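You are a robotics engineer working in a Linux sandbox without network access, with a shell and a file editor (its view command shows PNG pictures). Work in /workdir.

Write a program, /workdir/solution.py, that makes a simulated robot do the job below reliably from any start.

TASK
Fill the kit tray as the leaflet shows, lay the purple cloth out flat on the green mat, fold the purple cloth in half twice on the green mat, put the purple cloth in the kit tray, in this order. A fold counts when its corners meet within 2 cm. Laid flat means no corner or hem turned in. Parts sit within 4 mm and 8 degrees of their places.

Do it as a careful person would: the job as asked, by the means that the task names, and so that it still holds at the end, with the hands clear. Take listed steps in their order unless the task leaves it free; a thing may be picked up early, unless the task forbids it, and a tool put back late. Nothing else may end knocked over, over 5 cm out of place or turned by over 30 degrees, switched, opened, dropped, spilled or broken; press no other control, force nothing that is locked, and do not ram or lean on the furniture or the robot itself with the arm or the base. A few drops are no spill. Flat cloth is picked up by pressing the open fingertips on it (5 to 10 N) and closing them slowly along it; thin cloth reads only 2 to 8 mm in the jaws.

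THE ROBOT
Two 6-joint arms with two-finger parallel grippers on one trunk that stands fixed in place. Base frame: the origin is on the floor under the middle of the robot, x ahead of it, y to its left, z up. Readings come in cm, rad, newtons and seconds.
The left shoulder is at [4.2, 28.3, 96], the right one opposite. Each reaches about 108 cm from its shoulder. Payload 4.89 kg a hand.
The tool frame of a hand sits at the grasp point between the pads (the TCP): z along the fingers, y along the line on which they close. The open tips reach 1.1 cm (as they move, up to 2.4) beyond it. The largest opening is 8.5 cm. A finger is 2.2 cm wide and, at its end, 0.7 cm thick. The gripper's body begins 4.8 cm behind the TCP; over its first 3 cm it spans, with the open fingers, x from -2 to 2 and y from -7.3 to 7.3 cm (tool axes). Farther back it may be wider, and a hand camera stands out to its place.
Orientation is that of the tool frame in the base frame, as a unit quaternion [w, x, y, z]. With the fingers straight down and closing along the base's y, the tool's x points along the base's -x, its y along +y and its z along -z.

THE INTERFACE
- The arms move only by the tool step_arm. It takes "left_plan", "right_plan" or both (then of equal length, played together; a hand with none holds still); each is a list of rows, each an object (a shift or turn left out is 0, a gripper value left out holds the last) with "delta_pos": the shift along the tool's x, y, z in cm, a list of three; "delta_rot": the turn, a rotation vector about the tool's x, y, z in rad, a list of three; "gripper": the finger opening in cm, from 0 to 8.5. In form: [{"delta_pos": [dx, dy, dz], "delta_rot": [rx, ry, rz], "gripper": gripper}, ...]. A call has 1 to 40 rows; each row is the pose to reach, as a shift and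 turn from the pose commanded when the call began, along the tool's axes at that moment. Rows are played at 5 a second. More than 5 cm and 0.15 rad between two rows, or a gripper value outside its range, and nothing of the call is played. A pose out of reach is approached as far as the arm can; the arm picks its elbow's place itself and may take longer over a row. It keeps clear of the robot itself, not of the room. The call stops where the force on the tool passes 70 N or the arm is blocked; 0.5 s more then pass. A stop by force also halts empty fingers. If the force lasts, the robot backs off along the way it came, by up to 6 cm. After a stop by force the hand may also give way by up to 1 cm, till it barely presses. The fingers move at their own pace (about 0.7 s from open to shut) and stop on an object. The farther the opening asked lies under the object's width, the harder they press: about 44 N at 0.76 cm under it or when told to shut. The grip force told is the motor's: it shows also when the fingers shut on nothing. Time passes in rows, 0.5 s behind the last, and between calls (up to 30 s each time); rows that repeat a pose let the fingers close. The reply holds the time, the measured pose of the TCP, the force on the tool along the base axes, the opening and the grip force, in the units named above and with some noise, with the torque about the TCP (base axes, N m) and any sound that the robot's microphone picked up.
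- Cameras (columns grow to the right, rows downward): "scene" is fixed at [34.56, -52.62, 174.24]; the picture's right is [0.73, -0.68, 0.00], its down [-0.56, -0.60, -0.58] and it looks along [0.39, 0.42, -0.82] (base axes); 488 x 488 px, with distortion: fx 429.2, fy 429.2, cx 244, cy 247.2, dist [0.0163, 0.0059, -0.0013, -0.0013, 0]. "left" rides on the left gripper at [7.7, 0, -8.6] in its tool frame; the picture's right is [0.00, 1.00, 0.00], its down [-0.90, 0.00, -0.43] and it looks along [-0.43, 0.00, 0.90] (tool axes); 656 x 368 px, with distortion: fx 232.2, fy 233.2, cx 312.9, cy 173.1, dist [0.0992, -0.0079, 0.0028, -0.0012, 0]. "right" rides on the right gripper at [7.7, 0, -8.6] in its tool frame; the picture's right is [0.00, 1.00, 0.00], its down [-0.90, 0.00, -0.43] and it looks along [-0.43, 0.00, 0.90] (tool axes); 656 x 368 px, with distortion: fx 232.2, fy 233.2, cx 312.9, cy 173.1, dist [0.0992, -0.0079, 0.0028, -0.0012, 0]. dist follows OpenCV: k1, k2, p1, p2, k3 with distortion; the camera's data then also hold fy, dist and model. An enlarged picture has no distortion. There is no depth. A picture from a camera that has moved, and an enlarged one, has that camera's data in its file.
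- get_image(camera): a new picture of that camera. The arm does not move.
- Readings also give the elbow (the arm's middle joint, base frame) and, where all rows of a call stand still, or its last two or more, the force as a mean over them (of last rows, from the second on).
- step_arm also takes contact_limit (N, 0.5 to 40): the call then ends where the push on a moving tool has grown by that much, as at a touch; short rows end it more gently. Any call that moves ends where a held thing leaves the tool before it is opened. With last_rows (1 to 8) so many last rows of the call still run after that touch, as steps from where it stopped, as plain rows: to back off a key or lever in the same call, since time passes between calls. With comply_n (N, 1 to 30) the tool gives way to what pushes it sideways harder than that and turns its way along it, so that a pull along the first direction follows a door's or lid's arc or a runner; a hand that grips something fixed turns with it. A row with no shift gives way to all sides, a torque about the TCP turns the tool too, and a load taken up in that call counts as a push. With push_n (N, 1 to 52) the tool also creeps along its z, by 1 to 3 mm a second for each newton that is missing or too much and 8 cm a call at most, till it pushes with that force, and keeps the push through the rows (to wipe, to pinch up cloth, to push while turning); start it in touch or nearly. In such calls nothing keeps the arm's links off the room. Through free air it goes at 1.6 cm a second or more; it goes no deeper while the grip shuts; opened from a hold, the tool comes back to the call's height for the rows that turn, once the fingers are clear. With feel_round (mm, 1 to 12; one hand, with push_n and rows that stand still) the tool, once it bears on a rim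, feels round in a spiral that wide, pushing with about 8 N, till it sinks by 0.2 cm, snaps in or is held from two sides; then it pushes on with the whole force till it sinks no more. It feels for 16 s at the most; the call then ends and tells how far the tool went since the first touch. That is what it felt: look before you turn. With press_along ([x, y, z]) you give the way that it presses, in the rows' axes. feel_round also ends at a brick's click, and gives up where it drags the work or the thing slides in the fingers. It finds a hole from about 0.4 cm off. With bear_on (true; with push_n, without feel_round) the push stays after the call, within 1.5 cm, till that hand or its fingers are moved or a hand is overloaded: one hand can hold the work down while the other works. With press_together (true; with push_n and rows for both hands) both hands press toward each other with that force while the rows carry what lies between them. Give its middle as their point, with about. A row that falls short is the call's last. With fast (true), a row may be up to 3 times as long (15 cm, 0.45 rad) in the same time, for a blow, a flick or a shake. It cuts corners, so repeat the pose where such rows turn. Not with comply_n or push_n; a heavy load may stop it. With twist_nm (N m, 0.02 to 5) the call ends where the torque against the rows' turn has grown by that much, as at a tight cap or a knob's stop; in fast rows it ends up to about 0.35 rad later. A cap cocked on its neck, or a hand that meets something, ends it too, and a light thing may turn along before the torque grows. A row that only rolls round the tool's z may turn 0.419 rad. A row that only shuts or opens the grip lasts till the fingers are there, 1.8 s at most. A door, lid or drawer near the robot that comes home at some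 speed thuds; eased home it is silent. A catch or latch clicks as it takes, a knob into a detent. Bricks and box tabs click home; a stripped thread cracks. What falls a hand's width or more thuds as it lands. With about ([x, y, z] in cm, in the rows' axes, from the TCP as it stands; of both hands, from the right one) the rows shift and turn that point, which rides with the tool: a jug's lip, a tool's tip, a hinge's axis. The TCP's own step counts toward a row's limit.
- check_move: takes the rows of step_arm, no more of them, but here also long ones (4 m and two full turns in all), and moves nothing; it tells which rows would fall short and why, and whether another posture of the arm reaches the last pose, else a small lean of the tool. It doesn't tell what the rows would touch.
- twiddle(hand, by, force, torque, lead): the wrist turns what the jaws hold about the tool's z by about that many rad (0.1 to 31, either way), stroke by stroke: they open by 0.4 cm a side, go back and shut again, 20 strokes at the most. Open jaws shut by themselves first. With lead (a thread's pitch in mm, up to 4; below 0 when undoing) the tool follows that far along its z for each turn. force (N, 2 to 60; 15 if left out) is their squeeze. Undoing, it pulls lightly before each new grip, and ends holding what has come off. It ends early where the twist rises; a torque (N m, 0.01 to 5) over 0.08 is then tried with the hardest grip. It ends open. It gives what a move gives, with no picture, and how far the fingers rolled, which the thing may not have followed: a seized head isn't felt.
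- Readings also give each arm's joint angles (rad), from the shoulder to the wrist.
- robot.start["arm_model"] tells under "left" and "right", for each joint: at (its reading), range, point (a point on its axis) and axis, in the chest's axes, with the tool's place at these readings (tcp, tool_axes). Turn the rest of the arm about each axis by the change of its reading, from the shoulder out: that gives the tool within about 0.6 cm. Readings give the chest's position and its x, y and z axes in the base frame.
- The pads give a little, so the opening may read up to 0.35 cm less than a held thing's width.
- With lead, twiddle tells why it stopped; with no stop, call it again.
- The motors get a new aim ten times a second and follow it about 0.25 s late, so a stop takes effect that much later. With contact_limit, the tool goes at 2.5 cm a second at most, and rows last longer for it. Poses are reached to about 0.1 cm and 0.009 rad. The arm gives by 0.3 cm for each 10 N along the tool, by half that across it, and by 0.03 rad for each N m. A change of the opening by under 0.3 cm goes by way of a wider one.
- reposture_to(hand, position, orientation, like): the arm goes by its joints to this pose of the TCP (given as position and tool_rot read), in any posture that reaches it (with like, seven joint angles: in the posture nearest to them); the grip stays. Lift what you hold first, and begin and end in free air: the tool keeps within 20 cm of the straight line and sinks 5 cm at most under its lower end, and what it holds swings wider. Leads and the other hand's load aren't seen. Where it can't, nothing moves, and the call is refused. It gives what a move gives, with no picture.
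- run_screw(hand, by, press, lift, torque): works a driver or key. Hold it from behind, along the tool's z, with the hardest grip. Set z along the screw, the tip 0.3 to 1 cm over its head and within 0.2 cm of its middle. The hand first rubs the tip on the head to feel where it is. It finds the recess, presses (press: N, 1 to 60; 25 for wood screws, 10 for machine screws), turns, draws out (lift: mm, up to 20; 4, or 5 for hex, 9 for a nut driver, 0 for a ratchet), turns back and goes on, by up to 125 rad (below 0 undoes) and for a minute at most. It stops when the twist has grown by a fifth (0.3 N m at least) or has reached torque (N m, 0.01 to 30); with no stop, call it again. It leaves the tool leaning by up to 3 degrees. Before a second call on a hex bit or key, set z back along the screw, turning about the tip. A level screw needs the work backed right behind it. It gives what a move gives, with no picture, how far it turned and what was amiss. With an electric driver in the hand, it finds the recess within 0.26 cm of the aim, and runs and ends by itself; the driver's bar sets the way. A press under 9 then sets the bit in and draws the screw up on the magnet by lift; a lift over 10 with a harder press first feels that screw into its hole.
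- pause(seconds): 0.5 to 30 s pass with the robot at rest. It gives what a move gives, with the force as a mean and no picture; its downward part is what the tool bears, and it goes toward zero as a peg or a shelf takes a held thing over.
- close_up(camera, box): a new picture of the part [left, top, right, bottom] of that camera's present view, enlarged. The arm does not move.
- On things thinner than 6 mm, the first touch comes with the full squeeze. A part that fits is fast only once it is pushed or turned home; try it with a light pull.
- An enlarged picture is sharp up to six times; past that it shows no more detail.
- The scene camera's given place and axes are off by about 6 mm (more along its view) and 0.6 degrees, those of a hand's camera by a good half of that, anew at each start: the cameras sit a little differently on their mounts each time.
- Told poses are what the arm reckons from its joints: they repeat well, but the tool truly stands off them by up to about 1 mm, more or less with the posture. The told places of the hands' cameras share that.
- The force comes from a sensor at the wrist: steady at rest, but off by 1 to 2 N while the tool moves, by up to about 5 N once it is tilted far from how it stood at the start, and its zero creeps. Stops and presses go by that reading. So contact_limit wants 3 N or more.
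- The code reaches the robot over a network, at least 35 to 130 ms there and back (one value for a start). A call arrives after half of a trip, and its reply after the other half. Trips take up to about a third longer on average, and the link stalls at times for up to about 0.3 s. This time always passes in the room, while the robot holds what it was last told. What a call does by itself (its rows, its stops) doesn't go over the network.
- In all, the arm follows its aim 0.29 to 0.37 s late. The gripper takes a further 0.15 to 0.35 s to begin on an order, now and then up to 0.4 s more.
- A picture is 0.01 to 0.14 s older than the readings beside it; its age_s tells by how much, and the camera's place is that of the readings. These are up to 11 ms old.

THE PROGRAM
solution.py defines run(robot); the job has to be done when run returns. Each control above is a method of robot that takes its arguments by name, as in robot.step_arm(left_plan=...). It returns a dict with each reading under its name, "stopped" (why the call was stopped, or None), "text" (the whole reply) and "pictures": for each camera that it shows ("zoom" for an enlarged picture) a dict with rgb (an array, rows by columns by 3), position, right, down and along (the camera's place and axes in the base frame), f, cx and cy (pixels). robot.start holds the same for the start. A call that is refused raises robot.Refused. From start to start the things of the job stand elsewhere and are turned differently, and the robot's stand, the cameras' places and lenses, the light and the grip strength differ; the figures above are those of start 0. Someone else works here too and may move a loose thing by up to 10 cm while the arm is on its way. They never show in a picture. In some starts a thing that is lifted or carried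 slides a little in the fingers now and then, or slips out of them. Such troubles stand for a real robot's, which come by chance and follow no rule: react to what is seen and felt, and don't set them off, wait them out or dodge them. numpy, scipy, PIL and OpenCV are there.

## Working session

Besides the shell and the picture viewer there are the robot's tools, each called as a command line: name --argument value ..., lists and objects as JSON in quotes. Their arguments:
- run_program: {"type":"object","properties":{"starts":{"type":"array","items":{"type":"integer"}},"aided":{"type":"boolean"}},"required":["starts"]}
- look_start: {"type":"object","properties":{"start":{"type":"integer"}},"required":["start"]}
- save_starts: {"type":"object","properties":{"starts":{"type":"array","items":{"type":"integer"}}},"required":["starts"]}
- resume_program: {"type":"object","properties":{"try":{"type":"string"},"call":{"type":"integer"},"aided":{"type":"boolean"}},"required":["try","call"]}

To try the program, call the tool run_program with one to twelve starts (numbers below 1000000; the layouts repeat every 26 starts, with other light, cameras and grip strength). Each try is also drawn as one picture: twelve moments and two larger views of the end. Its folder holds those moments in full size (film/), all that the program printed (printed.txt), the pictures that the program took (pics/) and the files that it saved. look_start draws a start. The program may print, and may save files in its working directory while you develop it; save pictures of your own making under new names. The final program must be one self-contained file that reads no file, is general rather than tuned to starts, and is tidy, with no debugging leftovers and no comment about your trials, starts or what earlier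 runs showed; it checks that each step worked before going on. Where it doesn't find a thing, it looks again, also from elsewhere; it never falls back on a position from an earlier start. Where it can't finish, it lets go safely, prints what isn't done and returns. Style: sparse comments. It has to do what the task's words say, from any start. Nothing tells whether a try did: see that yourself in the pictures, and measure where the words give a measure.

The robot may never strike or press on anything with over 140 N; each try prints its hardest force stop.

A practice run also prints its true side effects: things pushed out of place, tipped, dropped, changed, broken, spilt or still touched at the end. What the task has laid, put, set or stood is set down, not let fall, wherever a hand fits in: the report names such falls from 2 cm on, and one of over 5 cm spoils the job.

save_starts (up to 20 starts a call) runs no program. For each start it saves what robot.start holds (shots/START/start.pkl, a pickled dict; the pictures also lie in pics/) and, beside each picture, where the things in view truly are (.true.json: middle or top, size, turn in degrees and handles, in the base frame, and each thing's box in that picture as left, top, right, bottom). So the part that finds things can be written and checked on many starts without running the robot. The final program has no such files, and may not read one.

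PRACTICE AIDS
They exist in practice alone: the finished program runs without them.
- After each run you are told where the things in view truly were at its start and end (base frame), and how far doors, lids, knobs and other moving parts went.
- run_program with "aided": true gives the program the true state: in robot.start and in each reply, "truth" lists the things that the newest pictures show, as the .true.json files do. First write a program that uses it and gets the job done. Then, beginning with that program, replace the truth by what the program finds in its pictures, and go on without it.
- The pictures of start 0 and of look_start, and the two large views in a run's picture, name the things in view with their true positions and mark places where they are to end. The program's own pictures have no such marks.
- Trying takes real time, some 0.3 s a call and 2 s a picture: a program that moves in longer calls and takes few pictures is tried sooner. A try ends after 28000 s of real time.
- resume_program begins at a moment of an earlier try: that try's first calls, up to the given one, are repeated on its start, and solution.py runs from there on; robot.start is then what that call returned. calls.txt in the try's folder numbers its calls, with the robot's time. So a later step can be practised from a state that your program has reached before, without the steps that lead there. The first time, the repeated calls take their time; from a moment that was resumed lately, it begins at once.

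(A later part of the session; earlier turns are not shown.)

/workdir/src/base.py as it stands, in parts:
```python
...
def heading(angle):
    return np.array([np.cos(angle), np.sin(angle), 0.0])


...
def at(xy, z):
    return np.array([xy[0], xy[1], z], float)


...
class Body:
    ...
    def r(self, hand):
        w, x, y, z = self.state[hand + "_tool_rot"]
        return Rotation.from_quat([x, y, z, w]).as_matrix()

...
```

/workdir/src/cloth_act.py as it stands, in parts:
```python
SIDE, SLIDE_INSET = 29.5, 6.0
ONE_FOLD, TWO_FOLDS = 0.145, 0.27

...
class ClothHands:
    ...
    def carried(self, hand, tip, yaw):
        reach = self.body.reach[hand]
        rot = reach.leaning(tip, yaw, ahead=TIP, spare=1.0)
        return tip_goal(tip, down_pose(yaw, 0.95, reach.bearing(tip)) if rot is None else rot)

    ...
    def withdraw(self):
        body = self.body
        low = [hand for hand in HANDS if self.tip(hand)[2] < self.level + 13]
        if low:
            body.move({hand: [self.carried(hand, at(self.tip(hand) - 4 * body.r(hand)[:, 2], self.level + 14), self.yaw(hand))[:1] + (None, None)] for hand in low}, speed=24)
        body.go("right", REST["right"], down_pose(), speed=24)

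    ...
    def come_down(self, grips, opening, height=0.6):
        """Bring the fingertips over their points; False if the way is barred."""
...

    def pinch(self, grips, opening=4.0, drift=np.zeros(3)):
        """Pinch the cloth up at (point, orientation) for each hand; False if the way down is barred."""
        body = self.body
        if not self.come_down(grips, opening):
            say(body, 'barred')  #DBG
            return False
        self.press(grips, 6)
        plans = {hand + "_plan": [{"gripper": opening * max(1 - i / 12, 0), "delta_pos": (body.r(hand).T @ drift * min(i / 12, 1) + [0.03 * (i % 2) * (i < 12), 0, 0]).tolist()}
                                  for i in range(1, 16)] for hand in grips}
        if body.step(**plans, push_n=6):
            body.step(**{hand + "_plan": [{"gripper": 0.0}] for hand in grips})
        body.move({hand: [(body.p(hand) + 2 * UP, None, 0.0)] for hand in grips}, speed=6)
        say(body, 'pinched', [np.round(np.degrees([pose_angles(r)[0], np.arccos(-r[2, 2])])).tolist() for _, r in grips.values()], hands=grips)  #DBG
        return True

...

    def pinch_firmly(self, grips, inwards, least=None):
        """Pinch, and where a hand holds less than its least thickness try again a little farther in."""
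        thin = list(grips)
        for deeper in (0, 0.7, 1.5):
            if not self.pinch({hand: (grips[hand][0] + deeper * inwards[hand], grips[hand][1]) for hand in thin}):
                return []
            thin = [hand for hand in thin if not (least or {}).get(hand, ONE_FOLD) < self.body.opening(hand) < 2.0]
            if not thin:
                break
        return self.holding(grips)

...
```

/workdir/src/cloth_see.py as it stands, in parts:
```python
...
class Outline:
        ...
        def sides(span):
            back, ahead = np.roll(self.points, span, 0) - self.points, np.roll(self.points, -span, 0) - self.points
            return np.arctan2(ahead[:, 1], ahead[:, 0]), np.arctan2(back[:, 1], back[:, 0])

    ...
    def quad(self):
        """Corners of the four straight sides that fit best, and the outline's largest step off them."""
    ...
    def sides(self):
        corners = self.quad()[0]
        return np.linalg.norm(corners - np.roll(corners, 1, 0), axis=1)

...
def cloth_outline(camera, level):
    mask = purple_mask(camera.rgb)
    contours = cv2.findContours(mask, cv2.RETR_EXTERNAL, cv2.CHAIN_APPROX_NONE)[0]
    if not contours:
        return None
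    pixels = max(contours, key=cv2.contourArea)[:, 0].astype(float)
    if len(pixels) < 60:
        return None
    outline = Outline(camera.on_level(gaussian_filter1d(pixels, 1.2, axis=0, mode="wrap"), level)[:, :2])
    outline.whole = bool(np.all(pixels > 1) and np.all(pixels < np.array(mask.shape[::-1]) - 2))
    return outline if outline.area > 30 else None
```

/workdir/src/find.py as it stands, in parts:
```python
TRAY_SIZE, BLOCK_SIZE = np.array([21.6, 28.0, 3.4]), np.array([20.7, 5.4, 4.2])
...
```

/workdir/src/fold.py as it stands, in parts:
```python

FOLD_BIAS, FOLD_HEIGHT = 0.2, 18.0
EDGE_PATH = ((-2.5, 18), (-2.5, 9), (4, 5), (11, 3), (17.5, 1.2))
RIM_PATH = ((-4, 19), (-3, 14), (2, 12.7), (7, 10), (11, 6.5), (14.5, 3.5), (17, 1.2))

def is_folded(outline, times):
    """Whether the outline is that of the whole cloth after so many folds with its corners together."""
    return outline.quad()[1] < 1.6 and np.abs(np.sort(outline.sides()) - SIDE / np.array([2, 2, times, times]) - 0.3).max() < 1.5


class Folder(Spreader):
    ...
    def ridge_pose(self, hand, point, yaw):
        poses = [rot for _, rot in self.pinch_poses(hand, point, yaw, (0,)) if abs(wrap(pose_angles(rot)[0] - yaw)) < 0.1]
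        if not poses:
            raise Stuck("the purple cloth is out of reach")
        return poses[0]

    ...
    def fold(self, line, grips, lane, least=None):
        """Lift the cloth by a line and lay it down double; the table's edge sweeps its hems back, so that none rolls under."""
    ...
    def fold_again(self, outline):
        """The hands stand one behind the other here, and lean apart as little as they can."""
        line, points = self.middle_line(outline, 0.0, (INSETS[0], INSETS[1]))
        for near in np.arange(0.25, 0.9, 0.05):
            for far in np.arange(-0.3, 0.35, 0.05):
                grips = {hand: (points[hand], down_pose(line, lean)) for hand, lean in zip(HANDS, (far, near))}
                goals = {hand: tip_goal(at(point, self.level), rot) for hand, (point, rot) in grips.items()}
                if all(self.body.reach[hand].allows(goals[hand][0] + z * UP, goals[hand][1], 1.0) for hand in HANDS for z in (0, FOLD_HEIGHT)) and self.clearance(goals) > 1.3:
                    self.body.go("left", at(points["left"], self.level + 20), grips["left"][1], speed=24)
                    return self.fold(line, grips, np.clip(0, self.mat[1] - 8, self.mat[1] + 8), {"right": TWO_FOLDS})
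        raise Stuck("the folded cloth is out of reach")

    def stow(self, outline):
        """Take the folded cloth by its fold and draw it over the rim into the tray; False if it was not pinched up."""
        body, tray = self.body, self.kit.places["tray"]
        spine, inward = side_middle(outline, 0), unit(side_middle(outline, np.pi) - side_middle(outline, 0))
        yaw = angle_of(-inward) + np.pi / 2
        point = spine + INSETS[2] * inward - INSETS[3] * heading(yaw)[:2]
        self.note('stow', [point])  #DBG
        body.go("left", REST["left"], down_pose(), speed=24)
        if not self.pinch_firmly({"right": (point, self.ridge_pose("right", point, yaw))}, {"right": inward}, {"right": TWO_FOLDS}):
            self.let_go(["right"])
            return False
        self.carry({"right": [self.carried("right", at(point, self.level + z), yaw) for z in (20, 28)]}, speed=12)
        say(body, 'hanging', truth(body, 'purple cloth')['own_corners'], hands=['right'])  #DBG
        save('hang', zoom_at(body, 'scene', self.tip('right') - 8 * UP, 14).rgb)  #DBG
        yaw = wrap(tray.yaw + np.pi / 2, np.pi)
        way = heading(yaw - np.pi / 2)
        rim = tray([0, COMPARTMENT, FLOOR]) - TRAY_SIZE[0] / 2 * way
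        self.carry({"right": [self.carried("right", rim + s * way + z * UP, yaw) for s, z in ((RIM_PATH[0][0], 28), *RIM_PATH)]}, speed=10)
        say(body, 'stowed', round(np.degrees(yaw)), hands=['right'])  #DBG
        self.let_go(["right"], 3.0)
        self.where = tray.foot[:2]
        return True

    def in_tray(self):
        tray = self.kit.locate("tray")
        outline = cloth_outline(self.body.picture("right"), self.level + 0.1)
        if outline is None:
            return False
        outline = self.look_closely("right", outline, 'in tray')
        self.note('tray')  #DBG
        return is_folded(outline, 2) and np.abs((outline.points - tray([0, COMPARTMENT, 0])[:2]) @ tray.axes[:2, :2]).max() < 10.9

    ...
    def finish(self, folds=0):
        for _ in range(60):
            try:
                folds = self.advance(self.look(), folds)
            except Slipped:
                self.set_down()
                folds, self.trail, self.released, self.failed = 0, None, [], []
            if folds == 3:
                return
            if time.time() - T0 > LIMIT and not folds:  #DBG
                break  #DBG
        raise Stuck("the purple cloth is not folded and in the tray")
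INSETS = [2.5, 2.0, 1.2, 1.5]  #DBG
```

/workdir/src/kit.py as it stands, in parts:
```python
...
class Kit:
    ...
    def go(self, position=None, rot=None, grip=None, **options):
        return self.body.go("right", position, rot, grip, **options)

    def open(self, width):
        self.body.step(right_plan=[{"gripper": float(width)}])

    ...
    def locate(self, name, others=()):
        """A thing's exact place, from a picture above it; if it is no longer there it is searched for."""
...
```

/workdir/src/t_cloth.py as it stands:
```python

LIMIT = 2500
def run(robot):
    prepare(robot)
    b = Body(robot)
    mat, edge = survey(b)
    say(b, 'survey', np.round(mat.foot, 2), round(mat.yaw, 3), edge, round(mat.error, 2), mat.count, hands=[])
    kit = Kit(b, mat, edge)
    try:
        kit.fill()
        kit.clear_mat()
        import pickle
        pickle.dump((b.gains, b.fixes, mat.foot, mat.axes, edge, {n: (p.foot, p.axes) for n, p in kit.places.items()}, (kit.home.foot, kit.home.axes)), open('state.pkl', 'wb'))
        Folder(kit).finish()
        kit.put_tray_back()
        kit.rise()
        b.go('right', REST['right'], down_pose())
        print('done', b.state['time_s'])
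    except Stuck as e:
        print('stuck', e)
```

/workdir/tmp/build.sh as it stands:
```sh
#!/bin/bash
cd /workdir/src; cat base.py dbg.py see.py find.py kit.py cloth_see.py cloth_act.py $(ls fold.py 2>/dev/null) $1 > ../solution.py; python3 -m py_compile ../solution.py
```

```bash
cd /workdir && sed -n 260,490p src/kit.py
```

```text
    def holds(self, name):
        return abs(self.body.opening("right") - SIZES[name][1]) < 0.6

    def carried(self):
        position, rot = self.pose()
        return Place(position + rot @ self.in_hand[0], rot @ self.in_hand[1])

    def look_at_held(self, name, also=np.zeros((0, 3))):
        """Measure how the thing sits in the fingers; gives the picture."""
        expected = self.carried()
        camera = self.body.close_up("right", np.vstack([expected(box_corners(SIZES[name] + [1, 1, 0])), also]))
        if name == "block":
            place = fit_block([camera], expected, loose=(1, 1, 1, 0.1, 0.1, 0.05), spans=(0.8, 0.4, 0.2, 0.1))
        else:
            place = fit_part(camera, expected, name, 3.0, (0.8, 0.25, 0.1))
        position, rot = self.pose()
        say(self.body, 'held', versus(self.body, name, place), 'moved', np.round(rot.T @ (place.foot - expected.foot), 2), np.round(np.degrees(rot.T @ turn_vector(place.axes @ expected.axes.T)), 1), hands=[])  #DBG
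        if place.support > 0.45:
            self.in_hand = rot.T @ (place.foot - position), rot.T @ place.axes
        return camera

    def bring(self, name, place, height, **options):
        """Move the held thing to so high over a place."""
        position, rot = moved_with(*self.pose(), self.carried(), place)
        stopped = self.go(position + height * (place.axes[:, 2] if place.upright else UP), rot, **options)
        if not self.holds(name):
            say(self.body, 'SLIPPED', hands=['right'])  #DBG
            raise Slipped
        return stopped

    def bring_over(self, name, place):
        """Lift the held thing clear of what lies on its way, and carry it over a place."""
        start = self.carried()
        way = np.linspace(start.foot, place.foot, 30)[:, :2]
        near = [other for other in self.places if other != name and np.linalg.norm(way - self.places[other].foot[:2], axis=1).min() < 9 + (SIZES[name][0] + SIZES[other][0]) / 2]
        top = max([self.level + 4.5] + [self.places[other].foot[2] + SIZES[other][2] for other in near]) + (2.0 if start.upright else 5.0)
        self.bring(name, start, max(top - start.foot[2], 0), speed=12)
        self.bring(name, place, top - place.foot[2], speed=16)

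    def release(self, name):
        self.open(SIZES[name][1] + 1.4)
        self.go(at(self.pose()[0], self.level + 15), speed=12)

    def set_down(self, name, place):
        self.bring_over(name, place)
        if name == "block":
            self.look_at_held(name)
        if not self.bring(name, place, 2.5, speed=12, contact_limit=4):
            self.bring(name, place, -1.5, speed=2, contact_limit=3)
        say(self.body, 'set down', np.round(self.carried().foot, 2), hands=['right'])  #DBG
        self.places[name] = place
        self.release(name)

    def feel_in(self, name, place, force):
        """Feel round for the opening on whose rim the held thing stands; gives its height over its place."""
        self.body.step(right_plan=[{}] * 3, push_n=force, feel_round=4)
        say(self.body, 'felt', np.round(place.local(self.carried().foot), 2), hands=['right'])  #DBG
        if not self.holds(name):
            raise Slipped
        return place.local(self.carried().foot)[2]

    def insert_block(self):
        slot = self.target("block")
        self.bring_over("block", slot)
        self.bring("block", slot, 5.0, speed=10, contact_limit=4)
        self.look_at_held("block")
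        self.bring("block", slot, 4.2, speed=6)
        self.bring("block", slot, 4.0)
        lowest = max(TRAY_SIZE[2] - FLOOR + 2.1 - self.in_hand[0][2], -0.3)
        self.bring("block", slot, lowest, speed=2, contact_limit=4)
        height = slot.local(self.carried().foot)[2]
        say(self.body, 'lowered', round(height, 2), hands=['right'])  #DBG
        return height < 1.6 or self.feel_in("block", slot, 8) < 1.6

    def hole_for(self, name):
        """The part's hole, turned so that the fingers close across the block."""
        hole = self.target(name)
        along = self.reach.bearing(hole.foot) + wrap(hole.yaw - self.reach.bearing(hole.foot), np.pi)
        return Place(hole.foot, hole.axes @ turn((self.carried().yaw + along - pose_angles(self.pose()[1])[0] - hole.yaw) * UP))

    def insert_part(self, name):
        hole = self.hole_for(name)
        self.bring_over(name, hole)
        self.bring(name, hole, HOLE_DEPTH + 2.8, speed=10, contact_limit=4)
        before = self.carried()
        camera = self.look_at_held(name, hole(box_corners(np.array([8, 8, HOLE_DEPTH]))[4:]))
        block = fit_block([camera], self.places["block"], self.loose(), (1, 1, 0, 0, 0, 0.01), (0.4, 0.2, 0.08))
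        say(self.body, 'hole', versus(self.body, 'block', block), np.round(block.foot - self.places['block'].foot, 2), hands=[])  #DBG
        if block.support < 0.15 or np.linalg.norm(self.carried().foot - before.foot) > 0.35:
            return False
        self.places["block"] = block
        hole = self.hole_for(name)
        self.bring(name, hole, HOLE_DEPTH + 1.3, speed=6, contact_limit=4)
        self.bring(name, hole, HOLE_DEPTH + 1.1, contact_limit=4)
        self.bring(name, hole, -0.8, speed=2, contact_limit=4)
        height = hole.local(self.carried().foot)[2]
        say(self.body, 'lowered', round(height, 2), hands=['right'])  #DBG
        return height < 0.6 or self.feel_in(name, hole, 10) < 1.3

    def confirm(self, name):
        """Whether the pictures show a thing in its place in the tray."""
        self.places[name] = target = self.target(name)
        if name in PARTS:
            camera = self.body.close_up("right", target(box_corners(SIZES[name] + 2)))
            say(self.body, 'confirm', shows_part(camera, target, name), versus(self.body, name, target), hands=[])  #DBG
            return shows_part(camera, target, name)
        cameras = []
        for side in (-7, 7):
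            self.hover(target.foot + side * heading(self.reach.bearing(target.foot) + np.pi / 2), 22)
            cameras.append(self.body.close_up("right", target(box_corners(BLOCK_SIZE + 2))))
        self.places[name] = place = fit_block(cameras, target, loose=(1, 1, 0.5, 0, 0, 0.1), spans=(0.5, 0.25, 0.1), outer=False)
        say(self.body, 'confirm', versus(self.body, name, place), np.round(target.local(place.foot), 2), hands=[])  #DBG
        return place.support > 0.5 and np.abs(target.local(place.foot)).max() < 0.6

    def pack(self, name):
        for _ in range(10):
            place = self.locate(name, self.loose())
            grip, stage = self.direct_grip(name, place), None
            if grip is None:
                grip, stage = self.staging(name, place)
            try:
                if not self.pick(name, grip):
                    continue
                if stage is not None:
                    self.set_down(name, stage)
                    continue
                if self.insert_block() if name == "block" else self.insert_part(name):
                    self.release(name)
                    if self.confirm(name):
                        return self.packed.append(name)
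                else:
                    self.set_down(name, Place(*moved_with(self.carried().foot, self.carried().axes, Place(*self.pose()), Place(grip.position, grip.rot))))
                self.ready_tray()
            except Slipped:
                self.fallen.add(name)
                del self.places[name]
                self.rise()
                self.body.robot.pause(seconds=2)
        raise Stuck(f"the {TITLES[name]} is not in its place")

    def fill(self):
        self.search(["tray", *self.loose()])
        self.ready_tray()
        self.pack("block")
        while self.loose():
            if any(name not in self.places for name in self.loose()):
                self.search(self.loose())
            self.pack(min(self.loose(), key=lambda name: min([grip.cost for grip in self.grips(name, self.places[name])] + [50]) if name in self.places else 99))

    def ready_tray(self):
        """Find the tray, and pull it nearer if its holes would lie beyond the upright hand's reach."""
        tray = self.locate("tray", self.loose())
        shifts = sorted((np.array([x, y, 0]) for x in np.arange(-18, 0.1) for y in np.arange(-10, 6.1)), key=np.linalg.norm)
        for margin in (1.5, 0.5):
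            for shift in shifts:
                if all(self.reach.allows(tray([x, SLOT, 13.5]) + shift, down_pose(), max(margin, 0.5) if shift.any() else 0.3) for x in (-7.6, 7.82)):
                    outline = placed(thing_shape("tray"), tray.foot + shift, tray.axes)
                    if not shift.any():
                        return
                    if outline[:, 0].min() > self.edge - 6 and self.room(outline, ["tray", *self.packed]) > margin:
                        return self.move_tray(tray.changed(shift))
        raise Stuck("the tray is out of reach")

    def tray_stations(self, tray, goal, outward):
        """(place, lift) on the tray's way; to get on to the mat, the wall facing outward leads with a corner and is lifted."""
        stations = [(resting(goal, self.mat), 0.0)]
        if overlap(tray, self.mat) > 1 or overlap(goal, self.mat) < -1:
            return stations
        for swing in (0, 0.25, -0.25):
            entry = Place(goal.foot, tray.yaw + swing)
            corners = box_corners(TRAY_SIZE)[:4]
            ahead, own = entry(corners)[:, 1], corners @ heading(outward) > 0
            if ahead[own].max() > ahead[~own].max() + 4.2:
                entry = entry.changed([0, -max(overlap(entry, self.mat) - 2.5, 0), 0])
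                return [(tray, 1.2), (entry, 1.2), (resting(entry, self.mat), 0.0)] + stations
        return None

    def wall_grip(self, tray, goal):
        """The best grip on a wall of the tray's large compartment, and the hand's poses from there to the goal."""
        walls = [((x, 0.11 - TRAY_SIZE[1] / 2), -np.pi / 2) for x in (0, -4, 4, -8, 8)]
        walls += [((side * (TRAY_SIZE[0] / 2 - 0.11), y), np.pi * (side < 0)) for side in (1, -1) for y in (2, -2, -6, -10)]
        found, way = [], unit(goal.foot - tray.foot)
        for point, outward in walls:
            stations = self.tray_stations(tray, goal, outward)
            for yaw in wrap(tray.yaw + outward + np.array([1, -1]) * np.pi / 2) if stations else ():
                for lean in (0, 0.15, 0.3):
                    rot = down_pose(yaw, lean, yaw + np.pi * (np.cos(yaw - self.reach.bearing(tray.foot)) < 0))
                    position = tray([*point, WALL_GRIP - TIP]) - TIP * rot[:, 2]
                    poses = [(position, rot)] + [moved_with(position, rot, tray, place.changed(lift * UP)) for place, lift in stations]
                    room = min(self.hand_room(position, rot, 2.6, ["tray"]), self.hand_room(*poses[-1], 2.6, ["tray", *self.packed]))
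                    if room > 0.5 and all(self.reaches(*pose) for pose in poses):
                        lever = abs(np.cross(position - tray([0, 2, 0]), way)[2])
                        found.append((0.05 * lever - way @ heading(tray.yaw + outward) + 0.1 * abs(yaw) + 3 * lean + max(2 - room, 0), poses))
                        break
        if not found:
            raise Stuck("no wall of the tray can be taken")
        return min(found, key=lambda grip: grip[0])[1]

    def move_tray(self, goal):
        """Take the tray by a wall and slide it to a place on the table."""
        for _ in range(5):
            tray = self.places["tray"]
            if np.linalg.norm(goal.foot - tray.foot) < 1.2 and abs(wrap(goal.yaw - tray.yaw)) < 0.12:
                return
            (position, rot), *poses = self.wall_grip(tray, goal)
            say(self.body, 'wall', np.round(tray.local(position), 1), round(np.degrees(pose_angles(rot)[0])), len(poses), hands=[])  #DBG
            self.go(at(position, self.level + 20), rot, 2.6, speed=24)
            self.go(position + 11 * UP)
            if not self.go(position, contact_limit=4):
                self.open(0)
                say(self.body, 'wall gripped', hands=['right'])  #DBG
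                if self.body.opening("right") > 0.1:
                    self.home = self.home or tray
                    self.body.move({"right": [(*pose, None) for pose in poses]}, speed=2.5, contact_limit=15)
                    say(self.body, 'wall moved', hands=['right'])  #DBG
                    self.note("tray", resting(Place(*moved_with(tray.foot, tray.axes, Place(position, rot), Place(*self.pose()))), self.mat))
                self.open(2.6)
            self.locate("tray")
        raise Stuck("the tray could not be moved")

    def aside(self, tray):
        corners = tray(box_corners(TRAY_SIZE)) - tray.foot
        return Place([self.edge + 3 - corners[:, 0].min(), min(self.mat.foot[1] - 32, -22) - corners[:, 1].max(), self.level], tray.yaw)

    def clear_mat(self):
        """Slide the tray aside so that the cloth has room."""
        self.move_tray(self.aside(self.locate("tray")))

    def put_tray_back(self):
        self.locate("tray")
        self.move_tray(self.home or self.places["tray"])
```

```bash
cd /workdir && cut -c1-330 runs/041_start21/log.txt; cat src/find.py
```

```text
resumed 039_start21 492.6
[  370|  495] look [[67.1, -0.1, 74.3], [66.5, 0.6, 74.6], [66.3, 0.3, 74.8], [66.9, 0.1, 75.2]] 0.26 75.7 area 225 off 0.37 sides [15.11, 15.16, 15.16, 14.64] flaws [0.13, 0.37, 0.12, 0.15] 
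[  420|  508] pinched [[94.0, 0.0]]  | r p[78.3, 6.4, 78.6] F[-0.6, -0.1, 0.0] o0.35 g41.2
[  433|  510] hanging 4.6 [[83.7, 0.8, 79.3], [82.3, 1.6, 78.8], [82.3, 1.1, 78.9], [79.1, 1.3, 80.4]]  | r p[80.3, 6.8, 94.6] F[-0.2, -0.1, -0.1] o0.35 g41.9
[  494|  527] look [[66.7, 0.6, 74.3], [66.2, 1.3, 74.7], [66.2, 0.7, 74.9], [67.6, 0.8, 75.1]] 0.26 76.5 area 225 off 0.35 sides [15.09, 15.2, 15.18, 14.58] flaws [0.21, 0.27, 0.35, 0.12] 
[  558|  542] pinched [[93.0, 0.0]]  | r p[78.1, 7.1, 78.6] F[-0.1, -0.4, 0.0] o0.32 g35.1
[  575|  544] hanging 2.9 [[81.8, 3.1, 78.4], [79.9, 3.2, 78.4], [79.8, 2.9, 78.3], [78.9, 2.8, 80.3]]  | r p[80.2, 7.4, 94.5] F[0.3, 0.2, -0.8] o0.32 g35.0
[  641|  561] look [[65.9, 1.7, 74.3], [65.8, 2.2, 74.9], [65.7, 1.7, 75.0], [67.4, 1.6, 75.2]] 0.26 76.5 area 224 off 0.37 sides [15.42, 15.2, 14.5, 14.87] flaws [0.36, 0.2, 0.17, 0.19] 
[  705|  575] pinched [[88.0, 0.0]]  | r p[78.0, 8.7, 78.5] F[-0.1, -0.2, -0.2] o0.32 g31.0
[  724|  577] hanging 2.5 [[81.3, 4.5, 77.7], [79.7, 4.7, 77.8], [79.5, 4.8, 77.6], [78.8, 4.4, 79.7]]  | r p[80.0, 8.9, 94.6] F[-0.6, -0.1, 0.0] o0.32 g31.3
[  799|  594] look [[65.5, 2.6, 74.3], [65.6, 2.9, 74.9], [65.3, 3.0, 75.1], [67.1, 2.4, 75.3]] 0.26 76.4 area 224 off 0.43 sides [15.36, 15.26, 14.51, 14.81] flaws [0.43, 0.18, 0.22, 0.15] 
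[  860|  609] pinched [[85.0, 0.0]]  | r p[78.0, 8.9, 78.6] F[-0.6, -0.3, -0.2] o0.35 g16.0
[  876|  611] hanging 3.0 [[81.0, 4.0, 76.8], [79.4, 4.9, 77.9], [79.2, 4.9, 77.7], [78.3, 5.4, 79.7]]  | r p[80.1, 9.0, 94.4] F[0.0, 0.3, -0.4] o0.35 g17.0
[  943|  628] look [[65.1, 3.3, 74.3], [65.7, 3.0, 75.2], [65.4, 3.2, 75.4], [67.3, 2.8, 75.2]] 0.25 77.4 area 215 off 0.39 sides [14.33, 15.43, 14.57, 14.52] flaws [0.37, 0.14, 0.39, 0.3] 


TRAY_SIZE, BLOCK_SIZE = np.array([21.6, 28.0, 3.4]), np.array([20.7, 5.4, 4.2])
SLOT, DIVIDER, COMPARTMENT, FLOOR, WALL, HOLE_DEPTH = 10.88, 7.86, -3.02, 0.3, 0.22, 2.5
PARTS = {
    "blue": SimpleNamespace(radius=1.5, body=6.0, band=2.0, top=(0.7, 9.7), hole=-7.6, tint=lambda red, blue: np.minimum(np.minimum(5 * (blue - red) - 0.4, 10 * blue + 0.6), -12 * red)),
    "green": SimpleNamespace(radius=1.5, body=6.0, band=2.0, top=(1.05, 8.3), hole=-2.2, tint=lambda red, blue: np.minimum(-5 * red - 0.25, -7 * blue - 2.8)),
    "yellow": SimpleNamespace(radius=1.2, body=5.8, band=5.2, top=(1.3, 7.2), hole=3.0, tint=lambda red, blue: np.minimum(-5 * blue - 3.5, 3.5 - 10 * np.abs(red - 0.25))),
    "red": SimpleNamespace(radius=1.2, body=4.5, band=4.0, top=(1.2, 7.9), hole=7.82, tint=lambda red, blue: 5 * red - 2.75),
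}
TITLES = {"tray": "kit tray", "block": "foam block", "blue": "blue spray bottle", "green": "green refill bottle", "yellow": "yellow swab tube", "red": "red lens brush"}
SIZES = {"tray": TRAY_SIZE, "block": BLOCK_SIZE, **{name: np.array([2 * part.radius, 2 * part.radius, part.top[1]]) for name, part in PARTS.items()}}


def arc(radius, z, middle, half, x=0.0):
    angles = middle + np.linspace(-half, half, int(12 * half) + 2)
    cos, sin = np.cos(angles), np.sin(angles)
    return np.column_stack([x + radius * cos, radius * sin, z + 0 * cos, -sin, cos, 0 * cos])


def part_edges(name, up_to):
    """The outline of a part's foot, flanks and lid, up to a height."""
    part = PARTS[name]

    def edges(eye):
        toward, half = angle_of(eye), np.arccos(min(part.radius / np.linalg.norm(eye[:2]), 0.95))
        lines = [arc(part.radius, 0.03, toward + np.pi * (eye[2] < 0), 0.9 * half)]
        for side in (1, -1):
            lines.append([[*(part.radius * heading(toward + side * half))[:2], z, 0, 0, side] for z in np.arange(0.3, part.body - 0.2, 0.25)])
        if name != "red":
            lines.append(arc(part.top[0] - 0.02, part.top[1] - 0.02, toward + np.pi * (eye[2] > part.top[1]), 1.5))
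        lines = np.vstack(lines)
        return lines[lines[:, 2] <= up_to]
    return edges


def block_edges(holes=PARTS, outer=True):
    def edges(eye):
        rings = [arc(PARTS[name].radius + 0.07, BLOCK_SIZE[2], 0, 3.05, PARTS[name].hole) for name in holes]
        return np.vstack(rings + [box_edges(BLOCK_SIZE)(eye)] * outer)
    return edges


def rim_lines(eye):
    """The middle lines of the tops of the tray's walls and of its divider."""
    half_x, half_y, _ = (TRAY_SIZE - WALL) / 2
    return np.array([[x, y, TRAY_SIZE[2], 1, 0, 0] for x in np.arange(-10, 10.1, 0.5) for y in (-half_y, DIVIDER, half_y)]
                    + [[x, y, TRAY_SIZE[2], 0, 1, 0] for y in np.arange(-13, 13.1, 0.5) for x in (-half_x, half_x)])


def any_step(slope):
    return np.linalg.norm(slope, axis=-1)


def brighter_out(slope):
    return 2 * slope[..., 0]


def bright_line(slope):
    return -1.5 * np.gradient(slope[..., 1], axis=1)


def is_dark(rgb):
    red, blue, green = tints(rgb)
    return (np.abs(red) < 0.22) & (blue > -0.21) & (blue < 0.25) & (green < 0.72 * TABLE_RGB[1])


def is_white(rgb):
    red, blue, green = tints(rgb)
    return (np.abs(red) < 0.14) & (blue > -0.24) & (blue < 0.15) & (green > 0.66 * TABLE_RGB[1])


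def colour_of(name, rgb):
    return np.clip(PARTS[name].tint(*tints(rgb)[:2]), 0, 1)


def spot_part(area, camera, name, level, tray, axes):
    """The likeliest place of a part along one of the axes: its colour where it belongs, none beside it, its lid on top."""
    part, radius = PARTS[name], PARTS[name].radius
    image, free = area.seen(camera, level + 1.0)
    near = cv2.dilate((free & (colour_of(name, image) > 0.5)).astype(np.uint8), np.ones((int(5 / area.step),) * 2, np.uint8)) > 0
    if tray is not None:
        near &= np.abs((np.abs((area.points - tray.foot[:2]) @ tray.axes[:2, :2]) - TRAY_SIZE[:2] / 2).max(-1)) > 0.8
    cells, best = np.flatnonzero(near)[:20000], None
    if not len(cells):
        return None
    own = [(radius, 0, z) for z in np.linspace(0.7, part.band, 3)]
    own += [(*(1.25 * heading(angle))[:2], 6.35) for angle in (-1.0, -0.3, 0.3, 1.0)] if part.band < 3 else [(0.8 * radius, side * 0.6 * radius, part.band / 2) for side in (1, -1)]
    marks = np.array(own + [(radius + 0.4, 0, -0.7), (0, radius + 0.8, 1.5), (0, -radius - 0.8, 1.5), (0, 0, part.top[1] - 0.4)])
    for axis in axes:
        feet = np.column_stack([area.points.reshape(-1, 2)[cells], np.full(len(cells), level + radius * (1 - axis[2]))])
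        across = np.cross(axis, camera.position - feet)
        across /= np.linalg.norm(across, axis=1, keepdims=True)
        colours, free = colours_at(camera, feet[:, None] + marks[:, :1] * np.cross(across, axis)[:, None] + marks[:, 1:2] * across[:, None] + marks[:, 2:] * axis)
        colour, lid, scores = free * colour_of(name, colours), colours[:, -1], np.zeros(near.shape, np.float32)
        scores.flat[cells] = 0.75 * (colour[:, :-4].mean(1) - colour[:, -4:].mean(1)) + 0.25 * (free[:, -1] & (is_dark(lid) | (is_white(lid) & (name != "red"))))
        rank = cv2.GaussianBlur(scores, (0, 0), 0.25 / area.step).flat[cells]
        if best is None or rank.max() > best.rank:
            best = Place(feet[rank.argmax()], turn(np.pi / 2 * np.cross(UP, axis)))
            best.rank, best.score = rank.max(), scores.flat[cells[rank.argmax()]]
    return best


def spot(camera, name, level, low, high, tray=None, fallen=False):
    """Rough places that a thing may have within a part of the table, the likeliest first."""
    if name == "tray":
        places = [Map(low, high).rectangle(camera, TRAY_SIZE, level, lambda rgb: np.where(is_table(rgb) | is_mat(rgb), -1.0, 0.6 + 0.4 * is_white(rgb)))]
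    elif name == "block":
        places = [Map(low, high).rectangle(camera, BLOCK_SIZE, level, lambda rgb: 2.0 * is_dark(rgb) - 1)]
    else:
        ways = [[UP]] + [[heading(angle) for angle in np.arange(0, 6.2, 0.2)]] * fallen
        places = [spot_part(Map(low, high, 0.25), camera, name, level, tray, axes) for axes in ways]
    return sorted((place for place in places if place is not None and place.score > 0.6), key=lambda place: -place.score)


def overlap(tray, mat):
    """How far the tray reaches over the mat's right edge."""
    return tray(box_corners(TRAY_SIZE))[:4, 1].max() - (mat.foot[1] - MAT_SIZE[1] / 2)


def resting(tray, mat):
    """The tray as it rests on the table, and on the mat's edge where it reaches over that."""
    tray = Place(at(tray.foot, mat.foot[2]), tray.yaw)
    half, over = tray(box_corners(TRAY_SIZE))[:, 1].max() - tray.foot[1], overlap(tray, mat)
    slope = MAT_SIZE[2] / max(2 * half - over, half) * (over > 0)
    return tray.changed(slope * half * UP, (slope, 0, 0))


def fit_tray(camera, place, mat, spans=(1.6, 0.7, 0.25)):
    return fit_place([camera], resting(place, mat), rim_lines, bright_line, spans=spans)


def fit_block(cameras, place, holes=PARTS, loose=(1, 1, 0, 0, 0, 0.1), spans=(0.4, 0.15), outer=True):
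    return fit_place(cameras, place, block_edges(holes, outer), brighter_out, loose, spans)


def fit_part(camera, place, name, up_to=np.inf, spans=(0.7, 0.3, 0.12)):
    return fit_place([camera], place, part_edges(name, up_to), any_step, (2, 2, 0, 0, 0, 0 if place.upright else 0.3), spans)


def shows_part(camera, place, name):
    """Whether a part's colour is seen on its upper half at a place."""
    part, toward = PARTS[name], angle_of(place.local(camera.position))
    rings = ((1.3, 6.25), (1.2, 6.5)) if part.band < 3 else ((part.radius, part.band - 0.8), (part.radius, part.band))
    points = np.array([arc(radius, z, toward, 0.8)[:, :3] for radius, z in rings])
    return colour_of(name, np.nan_to_num(sample(camera.image, camera.project(place(points))))).mean() > 0.5


def measure(camera, name, rough, mat):
    """The exact place of a thing on the table, from its rough one."""
    if name == "tray":
        return max((fit_tray(camera, rough.changed([x, 0, 0], half * UP), mat) for x in (0, -2, -4) for half in (0, np.pi)), key=lambda fitted: fitted.support)
    if name == "block":
        place = fit_place([camera], rough, box_edges(BLOCK_SIZE), brighter_out, spans=(1.5, 0.6, 0.2))
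        return max((fit_block([camera], place.changed(shift * place.axes[:, 0], half * UP)) for shift in (-0.8, 0, 0.8) for half in (0, np.pi)), key=lambda fitted: fitted.support)
    return fit_part(camera, rough, name)
```

```bash
cd /workdir && cat src/see.py; nproc
```

```text
MAT_SIZE = np.array([36.0, 36.0, 0.2])
TABLE_RGB = np.array([122.0, 100.0, 70.0])


def smooth(rgb, sigma=1.0):
    return cv2.GaussianBlur(rgb.astype(np.float32), (0, 0), sigma)


def tints(rgb):
    """Red and blue against green, as logarithms, and green itself."""
    r, g, b = np.moveaxis(np.asarray(rgb, float) + 4, -1, 0)
    return np.log(r / g), np.log(b / g), g


def is_mat(rgb):
    red, blue, _ = tints(rgb)
    return (red < -0.22) & (blue < -0.08) & (blue > -0.55)


def is_table(rgb):
    red, blue, _ = tints(rgb)
    return (red > 0.04) & (red < 0.42) & (blue < -0.17) & (blue > -0.62)


def white_balance(rgb):
    """Gains that give the table its usual colour."""
    image = smooth(rgb[:rgb.shape[0] // 2], 2)
    red, blue, _ = tints(image)
    table = (red > 0.04) & (red < 0.45) & (blue < red - 0.38) & (blue > red - 0.75)
    return TABLE_RGB / np.median(image[table], 0) if table.sum() > 500 else np.ones(3)


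def sample(image, pixels):
    pixels = np.clip(pixels, -9, 9999).astype(np.float32)
    return cv2.remap(image, pixels[..., 0], pixels[..., 1], cv2.INTER_LINEAR, borderValue=(np.nan,) * 3)


def colours_at(camera, points):
    """The colours at points, and whether each is in view past the open fingers."""
    colours, local = sample(camera.image, camera.project(points)), (points - camera.position) @ camera.axes
    across, down = np.abs(local[..., 0]) / np.maximum(local[..., 2], 1e-3), local[..., 1] / np.maximum(local[..., 2], 1e-3)
    free = (down < 0.14) | ((across < 0.3) & (down < 0.6)) | (across > 0.3 + 1.75 * down)
    return np.nan_to_num(colours), free & np.isfinite(colours).all(-1) & (across < 1.5)


class Place:
    """Where a thing is: the middle of its foot and its axes, or for a level thing its yaw."""

    def __init__(self, foot, axes=0.0):
        self.foot, self.axes = np.array(foot, float), axes if np.ndim(axes) else turn(axes * UP)
        self.yaw, self.upright = angle_of(self.axes[:, 0]), self.axes[2, 2] > 0.7

    def __call__(self, points):
        return self.foot + np.asarray(points, float) @ self.axes.T

    def local(self, points):
        return (np.asarray(points, float) - self.foot) @ self.axes

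    def changed(self, shift, twist=(0, 0, 0)):
        return Place(self.foot + shift, turn(twist) @ self.axes)


def box_corners(size):
    return np.array([[x, y, z] for z in (0, 1) for x, y in ((-0.5, -0.5), (0.5, -0.5), (0.5, 0.5), (-0.5, 0.5))]) * size


def box_edges(size, spacing=0.5):
    """For an eye in the box's frame: points of its silhouette, their tangents and ways out."""
    def edges(eye):
        corners, lines = box_corners(size), []
        facing = [np.cross(corners[k] - corners[k - 1 & 3], UP) @ (eye - corners[k]) > 0 for k in range(4)]
        for k in range(4):
            first, last = corners[[k - 1 & 3, k]] + size[2] * UP * (not facing[k])
            count = int(np.linalg.norm(last - first) / spacing)
            lines.append(np.column_stack([np.linspace(first, last, count + 2)[1:-1], np.tile(unit(last - first), (count, 1))]))
        return np.vstack(lines)
    return edges


def find_edges(camera, place, edges, span, slope, sides=None):
    """Local points, picture normals and the pixels at which their edges are seen within span (cm)."""
    lines = edges(place.local(camera.position))
    points = place(lines[:, :3])
    pixels = camera.project(points)
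    along = camera.project(place(lines[:, :3] + 0.05 * lines[:, 3:])) - pixels
    normals = along[:, ::-1] * [-1, 1] / np.maximum(np.linalg.norm(along, axis=1, keepdims=True), 1e-9)
    reach = max(2.0, span * camera.matrix[0, 0] / np.linalg.norm(place.foot - camera.position))
    steps = np.arange(-reach - 4, reach + 4.01, 0.5)
    profiles = sample(camera.image, pixels[:, None] + steps[:, None] * normals[:, None])
    seen = np.isfinite(profiles).all((1, 2)) & ((points - camera.position) @ camera.axes[:, 2] > 3)
    strength = slope(gaussian_filter1d(np.nan_to_num(profiles), 1.6, axis=1, order=1))
    rows, best = np.arange(len(pixels)), strength[:, 8:-8].argmax(1) + 8
    before, peak, after = (strength[rows, best + k] for k in (-1, 0, 1))
    offsets = steps[best] + 0.25 * (before - after) / np.minimum(before - 2 * peak + after, -1e-6)
    seen &= (peak > 1.0) & (peak >= before) & (peak >= after)
    if sides is not None:
        seen &= sides(np.nan_to_num(profiles[rows, best - 7]), np.nan_to_num(profiles[rows, best + 7]))
    return SimpleNamespace(points=lines[seen, :3], normals=normals[seen], pixels=(pixels + offsets[:, None] * normals)[seen], strength=peak[seen], tried=len(lines))


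def misses(camera, place, found):
    return ((camera.project(place(found.points)) - found.pixels) * found.normals).sum(1)


def fit_place(cameras, place, edges, slope, loose=(2, 2, 0, 0, 0, 0.2), spans=(1.2, 0.5, 0.2), sides=None):
    """The place whose edges fit the pictures best; support tells the share of edges that were found there."""
    start, loose = place, np.array(loose, float)
    change = np.zeros(6)
    for span in spans:
        found = [find_edges(camera, place, edges, span, slope, sides) for camera in cameras]
        scales = [np.linalg.norm(place.foot - camera.position) / camera.matrix[0, 0] for camera in cameras]

        def errors(values):
            moved = start.changed(*(values * loose).reshape(2, 3))
            return np.concatenate([scale * misses(camera, moved, seen) for camera, seen, scale in zip(cameras, found, scales)] + [0.02 * values])

        change = least_squares(errors, change, loss="cauchy", f_scale=0.15 * span).x
        place = start.changed(*(change * loose).reshape(2, 3))
    place.support = (np.abs(errors(change)[:-6]) < max(0.08, 0.7 * max(scales))).sum() / sum(seen.tried for seen in found)
    return place


def calibrate(views, mat):
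    """The mat's place and each hand camera's error on its mount, from the mat's edges in views of (hand, camera)."""
    loose = np.array([5, 5, 5, 0.2] + ([0.35] * 3 + [0.007] * 3) * 2)
    edges, values = box_edges(MAT_SIZE, 0.7), np.zeros(16)

    def unpack(values):
        scaled = values * loose
        return mat.changed(scaled[:3], scaled[3] * UP), {"left": scaled[4:10], "right": scaled[10:]}

    def errors(values):
        place, fixes = unpack(values)
        return np.concatenate([misses(camera.fixed(fixes[hand]), place, seen) for (hand, camera), seen in zip(views, found)] + [0.5 * values])

    for span, scale in ((2.2, 3.0), (1.0, 1.0), (0.4, 0.5)):
        place, fixes = unpack(values)
        found = [find_edges(camera.fixed(fixes[hand]), place, edges, span, lambda slope: slope @ [1, -0.8, 0], lambda inner, outer: is_mat(inner) & is_table(outer))
                 for hand, camera in views]
        values = least_squares(errors, values, loss="soft_l1", f_scale=scale).x
    place, fixes = unpack(values)
    place.error, place.count = np.median(np.abs(errors(values))), sum(len(seen.points) for seen in found)
    return place, fixes


class Map:
    """A level grid over the table, and pictures as seen on it from above."""

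    def __init__(self, low, high, step=0.5):
        self.step = step
        self.points = np.stack(np.meshgrid(*[np.arange(first, last, step) for first, last in zip(low, high)], indexing="ij"), -1)

    def seen(self, camera, z):
        return colours_at(camera, np.concatenate([self.points, np.full(self.points.shape[:2] + (1,), z)], -1))

    def rectangle(self, camera, size, level, evidence):
        """The likeliest place of a box, from evidence between -1 and 1 for each colour, with a score up to 1."""
        image, free = self.seen(camera, level + 0.65 * size[2])
        votes, half = (free * evidence(image)).astype(np.float32), np.ceil(np.linalg.norm(size[:2]) / 2 + 3)
        span = np.arange(-half, half + 0.01, self.step)
        grid, best = np.stack(np.meshgrid(span, span, indexing="ij"), -1), None
        for yaw in np.arange(0, np.pi, 0.06):
            beyond = (np.abs(grid @ turn(yaw * UP)[:2, :2]) - size[:2] / 2).max(-1)
            inner, ring = beyond < 0, (beyond > 0.5) & (beyond < 2.5)
            scores = cv2.filter2D(votes, -1, (0.6 * inner / inner.sum() - 0.4 * ring / ring.sum()).astype(np.float32), borderType=cv2.BORDER_CONSTANT)
            cell = np.unravel_index(scores.argmax(), scores.shape)
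            if best is None or scores[cell] > best.score:
                best = Place(at(self.points[cell], level), yaw)
                best.score = scores[cell]
        return best


def guess_mat(camera):
    """The mat's rough place; its known size tells how far below the camera it lies."""
    mask = cv2.morphologyEx(is_mat(camera.image).astype(np.uint8), cv2.MORPH_OPEN, np.ones((3, 3), np.uint8))
    contours = cv2.findContours(mask, cv2.RETR_EXTERNAL, cv2.CHAIN_APPROX_NONE)[0]
    if mask.sum() < 2000:
        return None
    corners = camera.on_level(max(contours, key=cv2.contourArea)[:, 0], camera.position[2] - 50)
    middle, sides, _ = cv2.minAreaRect(corners[:, :2].astype(np.float32))
    middle = camera.position + (at(middle, camera.position[2] - 50) - camera.position) * MAT_SIZE[0] / max(sides)
    mat = Map(middle[:2] - 32, middle[:2] + 32).rectangle(camera, MAT_SIZE, middle[2], lambda rgb: 1.0 * is_mat(rgb) - is_table(rgb))
    return Place(mat.foot, wrap(mat.yaw, np.pi / 2)) if mat.score > 0.5 else None


def table_edge(camera, mat):
    """How far ahead the table begins."""
    strip = Map(mat.foot[:2] - [45, 15], mat.foot[:2] + [-MAT_SIZE[0] / 2, 15], 0.25)
    image, free = strip.seen(camera, mat.foot[2])
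    floor = (free & ~is_table(image) & ~is_mat(image)).mean(1) > 0.6
    floor = np.convolve(floor, np.ones(8), "full")[:len(floor)] == 8
    return strip.points[np.flatnonzero(floor)[-1] + 1, 0, 0] if floor[:-1].any() and not floor[-1] else mat.foot[0] - MAT_SIZE[0] / 2


def survey(body):
    """Find the mat and the table's edge, and learn each hand camera's colour cast and its error on its mount."""
    mat = None
    for x, y in ((66, 22), (72, 8), (66, 36)):
        body.move({hand: [((x, y - 50 * (hand == "right"), 120), down_pose(0, 0.1), 8.5)] for hand in HANDS}, speed=24)
        views = []
        for hand in HANDS:
            camera = body.picture(hand)
            gains = white_balance(camera.rgb)
            body.gains[hand], camera.image = body.gains[hand] * gains, (camera.image * gains).astype(np.float32)
            views.append((hand, camera))
        mat = guess_mat(views[0][1]) or guess_mat(views[1][1])
        if mat is not None:
            break
    if mat is None:
        raise Stuck("the green mat was not found")
    body.go("right", REST["right"], down_pose(), speed=24)
    for hand in HANDS:
        for x, y, z, yaw, lean in ((-12, 2, 36, 0, 0.1), (-8, 0, 24, 1.4, 0), (-8, 0, 24, -1.4, 0), (-4, 0, 20, 0, 0.55), (-16, 0, 18, -0.4, -0.3), (-6, 0, 26, -2.3, 0.2)):
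            body.go(hand, mat.foot + [x, OUTWARD[hand] * y, z], down_pose(OUTWARD[hand] * yaw, lean), speed=24)
            views.append((hand, body.picture(hand)))
        body.go(hand, REST[hand], down_pose(), speed=24)
    mat, body.fixes = calibrate(views, mat)
    if mat.count < 300 or mat.error > 1.0:
        raise Stuck("the mat's edges were not made out")
    return mat, table_edge(views[0][1].fixed(body.fixes["left"]), mat)
2
```

```bash
cd /workdir && cp src/fold.py src/old/fold_041.py && cp src/cloth_act.py src/old/cloth_act_041.py && python3 - <<'E'
import re
def sub(path, a, b, n=1):
    s = open(path).read()
    assert s.count(a) >= 1, (path, a)
    open(path, 'w').write(s.replace(a, b) if n == 0 else s.replace(a, b, n))
A = 'src/cloth_act.py'; F = 'src/fold.py'
sub(A, 'ONE_FOLD, TWO_FOLDS = 0.145, 0.27', 'PINCH, ONE_FOLD, TWO_FOLDS = 4.0, 0.145, 0.27')
sub(A, '''    def pinch(self, grips, opening=4.0, drift=np.zeros(3)):
        """Pinch the cloth up at (point, orientation) for each hand; False if the way down is barred."""
        body = self.body
        if not self.come_down(grips, opening):''', '''    def pinch(self, grips, drift):
        """Pinch the cloth up at (point, orientation) for each hand, which drifts as it shuts; False if the way down is barred."""
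        body = self.body
        if not self.come_down(grips, PINCH):''')
sub(A, '"gripper": opening * max(1 - i / 12, 0), "delta_pos": (body.r(hand).T @ drift * min', '"gripper": PINCH * max(1 - i / 12, 0), "delta_pos": (body.r(hand).T @ at(drift, 0) * min')
sub(A, 'def pinch_firmly(self, grips, inwards, least=None):', 'def pinch_firmly(self, grips, inwards, least=None, drift=(0, 0)):')
sub(A, 'grips[hand][1]) for hand in thin}):', 'grips[hand][1]) for hand in thin}, drift):')
sub('src/cloth_see.py', '''    outline.whole = bool(np.all(pixels > 1) and np.all(pixels < np.array(mask.shape[::-1]) - 2))
''', '')
sub(F, '(11, 6.5), (14.5, 3.5), (17, 1.2))', '(11, 6.5), (14, 3.5), (16.3, 1.2))')
sub(F, 'FOLD_BIAS, FOLD_HEIGHT = 0.2, 18.0', 'FOLD_BIAS, FOLD_HEIGHT, STOW_INSET, STOW_ASIDE = 0.2, 18.0, 1.2, 1.5')
sub(F, '''    return outline.quad()[1] < 1.6 and np.abs(np.sort(outline.sides()) - SIDE / np.array([2, 2, times, times]) - 0.3).max() < 1.5''',
 '''    return outline.quad()[1] < 0.8 and np.abs(np.sort(outline.sides()) - SIDE / np.array([2, 2, times, times]) - 0.25).max() < 0.85''')
sub(F, '(INSETS[0], INSETS[1])', '(2.5, 2.0)')
sub(F, '''        body, tray = self.body, self.kit.places["tray"]
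        spine''', '''        body = self.body
        spine''')
sub(F, 'spine + INSETS[2] * inward - INSETS[3] * heading(yaw)[:2]', 'spine + STOW_INSET * inward - STOW_ASIDE * heading(yaw)[:2]')
sub(F, '''        if not self.pinch_firmly({"right": (point, self.ridge_pose("right", point, yaw))}, {"right": inward}, {"right": TWO_FOLDS}):''',
 '''        tray = self.kit.locate("tray")
        body.go("right", *self.carried("right", at(point, self.level + 14), yaw)[:2], PINCH, speed=24)
        if not self.pinch_firmly({"right": (point, self.ridge_pose("right", point, yaw))}, {"right": inward}, {"right": TWO_FOLDS}, PINCH / 2 * inward):''')
sub(F, 'FLOOR]) - TRAY_SIZE[0] / 2 * way', 'FLOOR]) - TRAY_SIZE[0] / 2 * way - STOW_ASIDE * heading(yaw)')
sub(F, 'range(60)', 'range(90)')
sub(F, 'INSETS = [2.5, 2.0, 1.2, 1.5]  #DBG\n', '')
sub('src/t_cloth.py', 'LIMIT = 2500', 'LIMIT = 3600')
E
grep -n "whole" src/*.py | head; tmp/build.sh t_cloth.py; cat tmp/t18.py | head -60; ls runs | tail -50 | tr '\n' ' '
```

```text
src/cloth_act.py:304:        whole = 22.5 < 2 * half < 27
src/cloth_act.py:305:        yaws = plan.square_yaws if whole else plan.yaws
src/cloth_act.py:313:            end = edge + 17 if whole else next((x for x in np.arange(edge + 34, edge + 17, -1) if self.both_reach(x, half, yaws)), edge + 17)
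src/cloth_act.py:317:            if whole:
src/cloth_act.py:321:        say(body, 'laid', plan.way, whole)  #DBG
src/fold.py:9:    """Whether the outline is that of the whole cloth after so many folds with its corners together."""
import sys,pickle; sys.path.insert(0,'/workdir/tmp')
from load import *
g=load_src('base','dbg','see','find','kit','cloth_see','cloth_act','fold'); globals().update(g)
st=pickle.load(open('shots/0/start.pkl','rb'))
class R:
    start=st
    def __init__(s): s.n=0
class FB(Body):
    def play(s,paths,**o):
        paths=s.even(paths); n=max(len(r) for r in paths.values())
        for i in range(n):
            for h,rows in paths.items():
                p,r,gr=rows[i]
                if not s.reach[h].allows(p,r): s.bad.append(('reach',h,np.round(p)))
                q=Rotation.from_matrix(r).as_quat(); s.state[h+'_position']=p; s.state[h+'_tool_rot']=[q[3],*q[:3]]
            s.gap=min(s.gap,gap(*[s.reach[h].spheres(s.p(h),s.r(h)) for h in HANDS]))
            s.room=min(s.room,*[s.kit.room(s.reach[h].spheres(s.p(h),s.r(h))[8:]) for h in HANDS])
            if 'contact_limit' in o: break
    def step(s,**a): s.state.update(left_opening=0.3,right_opening=0.3,stopped=None)
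g['save']=g['log']=lambda *a:None; g['zoom_at']=lambda *a:SimpleNamespace(rgb=0); g['say']=lambda *a,**k:None; g['truth']=lambda *a:{'own_corners':0}
Folder.note=lambda *a:None
import plan
def rect(c,w,h,a=0.0):
    q=(box_corners(np.array([w,h,0]))[:4]@turn(a*UP).T)[:,:2]+c
    return Outline(np.vstack([np.linspace(q[k-1],q[k],50)[:-1] for k in range(4)]))
for s in range(26):
    plan.out=[]; k=plan.layout(s); k.places['tray']=k.aside(k.places['tray'])
    for n in ('block',*PARTS): k.places[n]=k.target(n)
    b=FB(R()); b.bad=[]; b.kit=k; k.body=b; w=Folder(k); m=w.mat; res=[]
    for step in range(3):
        b.gap=b.room=99; w.withdraw(); b.go('left',[m[0]-18,m[1],116],down_pose())
        if step==0: w.fold_once(rect(m+[2,1],29.4,29.4,0.05))
        if step==1: w.fold_again(rect(np.array([w.edge+12,m[1]]),14.5,29.6,0.03))
        if step==2: w.stow(rect(w.where-[5,0],15,15))
        w.withdraw(); res.append((round(b.gap,1),round(b.room,1)))
    print(s,m,[(float(a),float(c)) for a,c in res],b.bad[:3])
034_start16 034_start19 034_start2 034_start4 034_start9 035_start11 035_start13 035_start14 035_start19 035_start20 035_start22 035_start23 035_start24 035_start4 035_start6 035_start8 035_start9 036_start0 036_start11 036_start13 036_start14 036_start19 036_start20 036_start22 036_start24 036_start6 036_start9 037_start1 037_start2 037_start24 037_start3 037_start4 037_start5 037_start7 037_start8 038_start1 038_start12 038_start15 038_start18 038_start2 038_start21 038_start24 038_start25 038_start3 038_start4 038_start8 038_start9 039_start21 040_start15 041_start21 
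```

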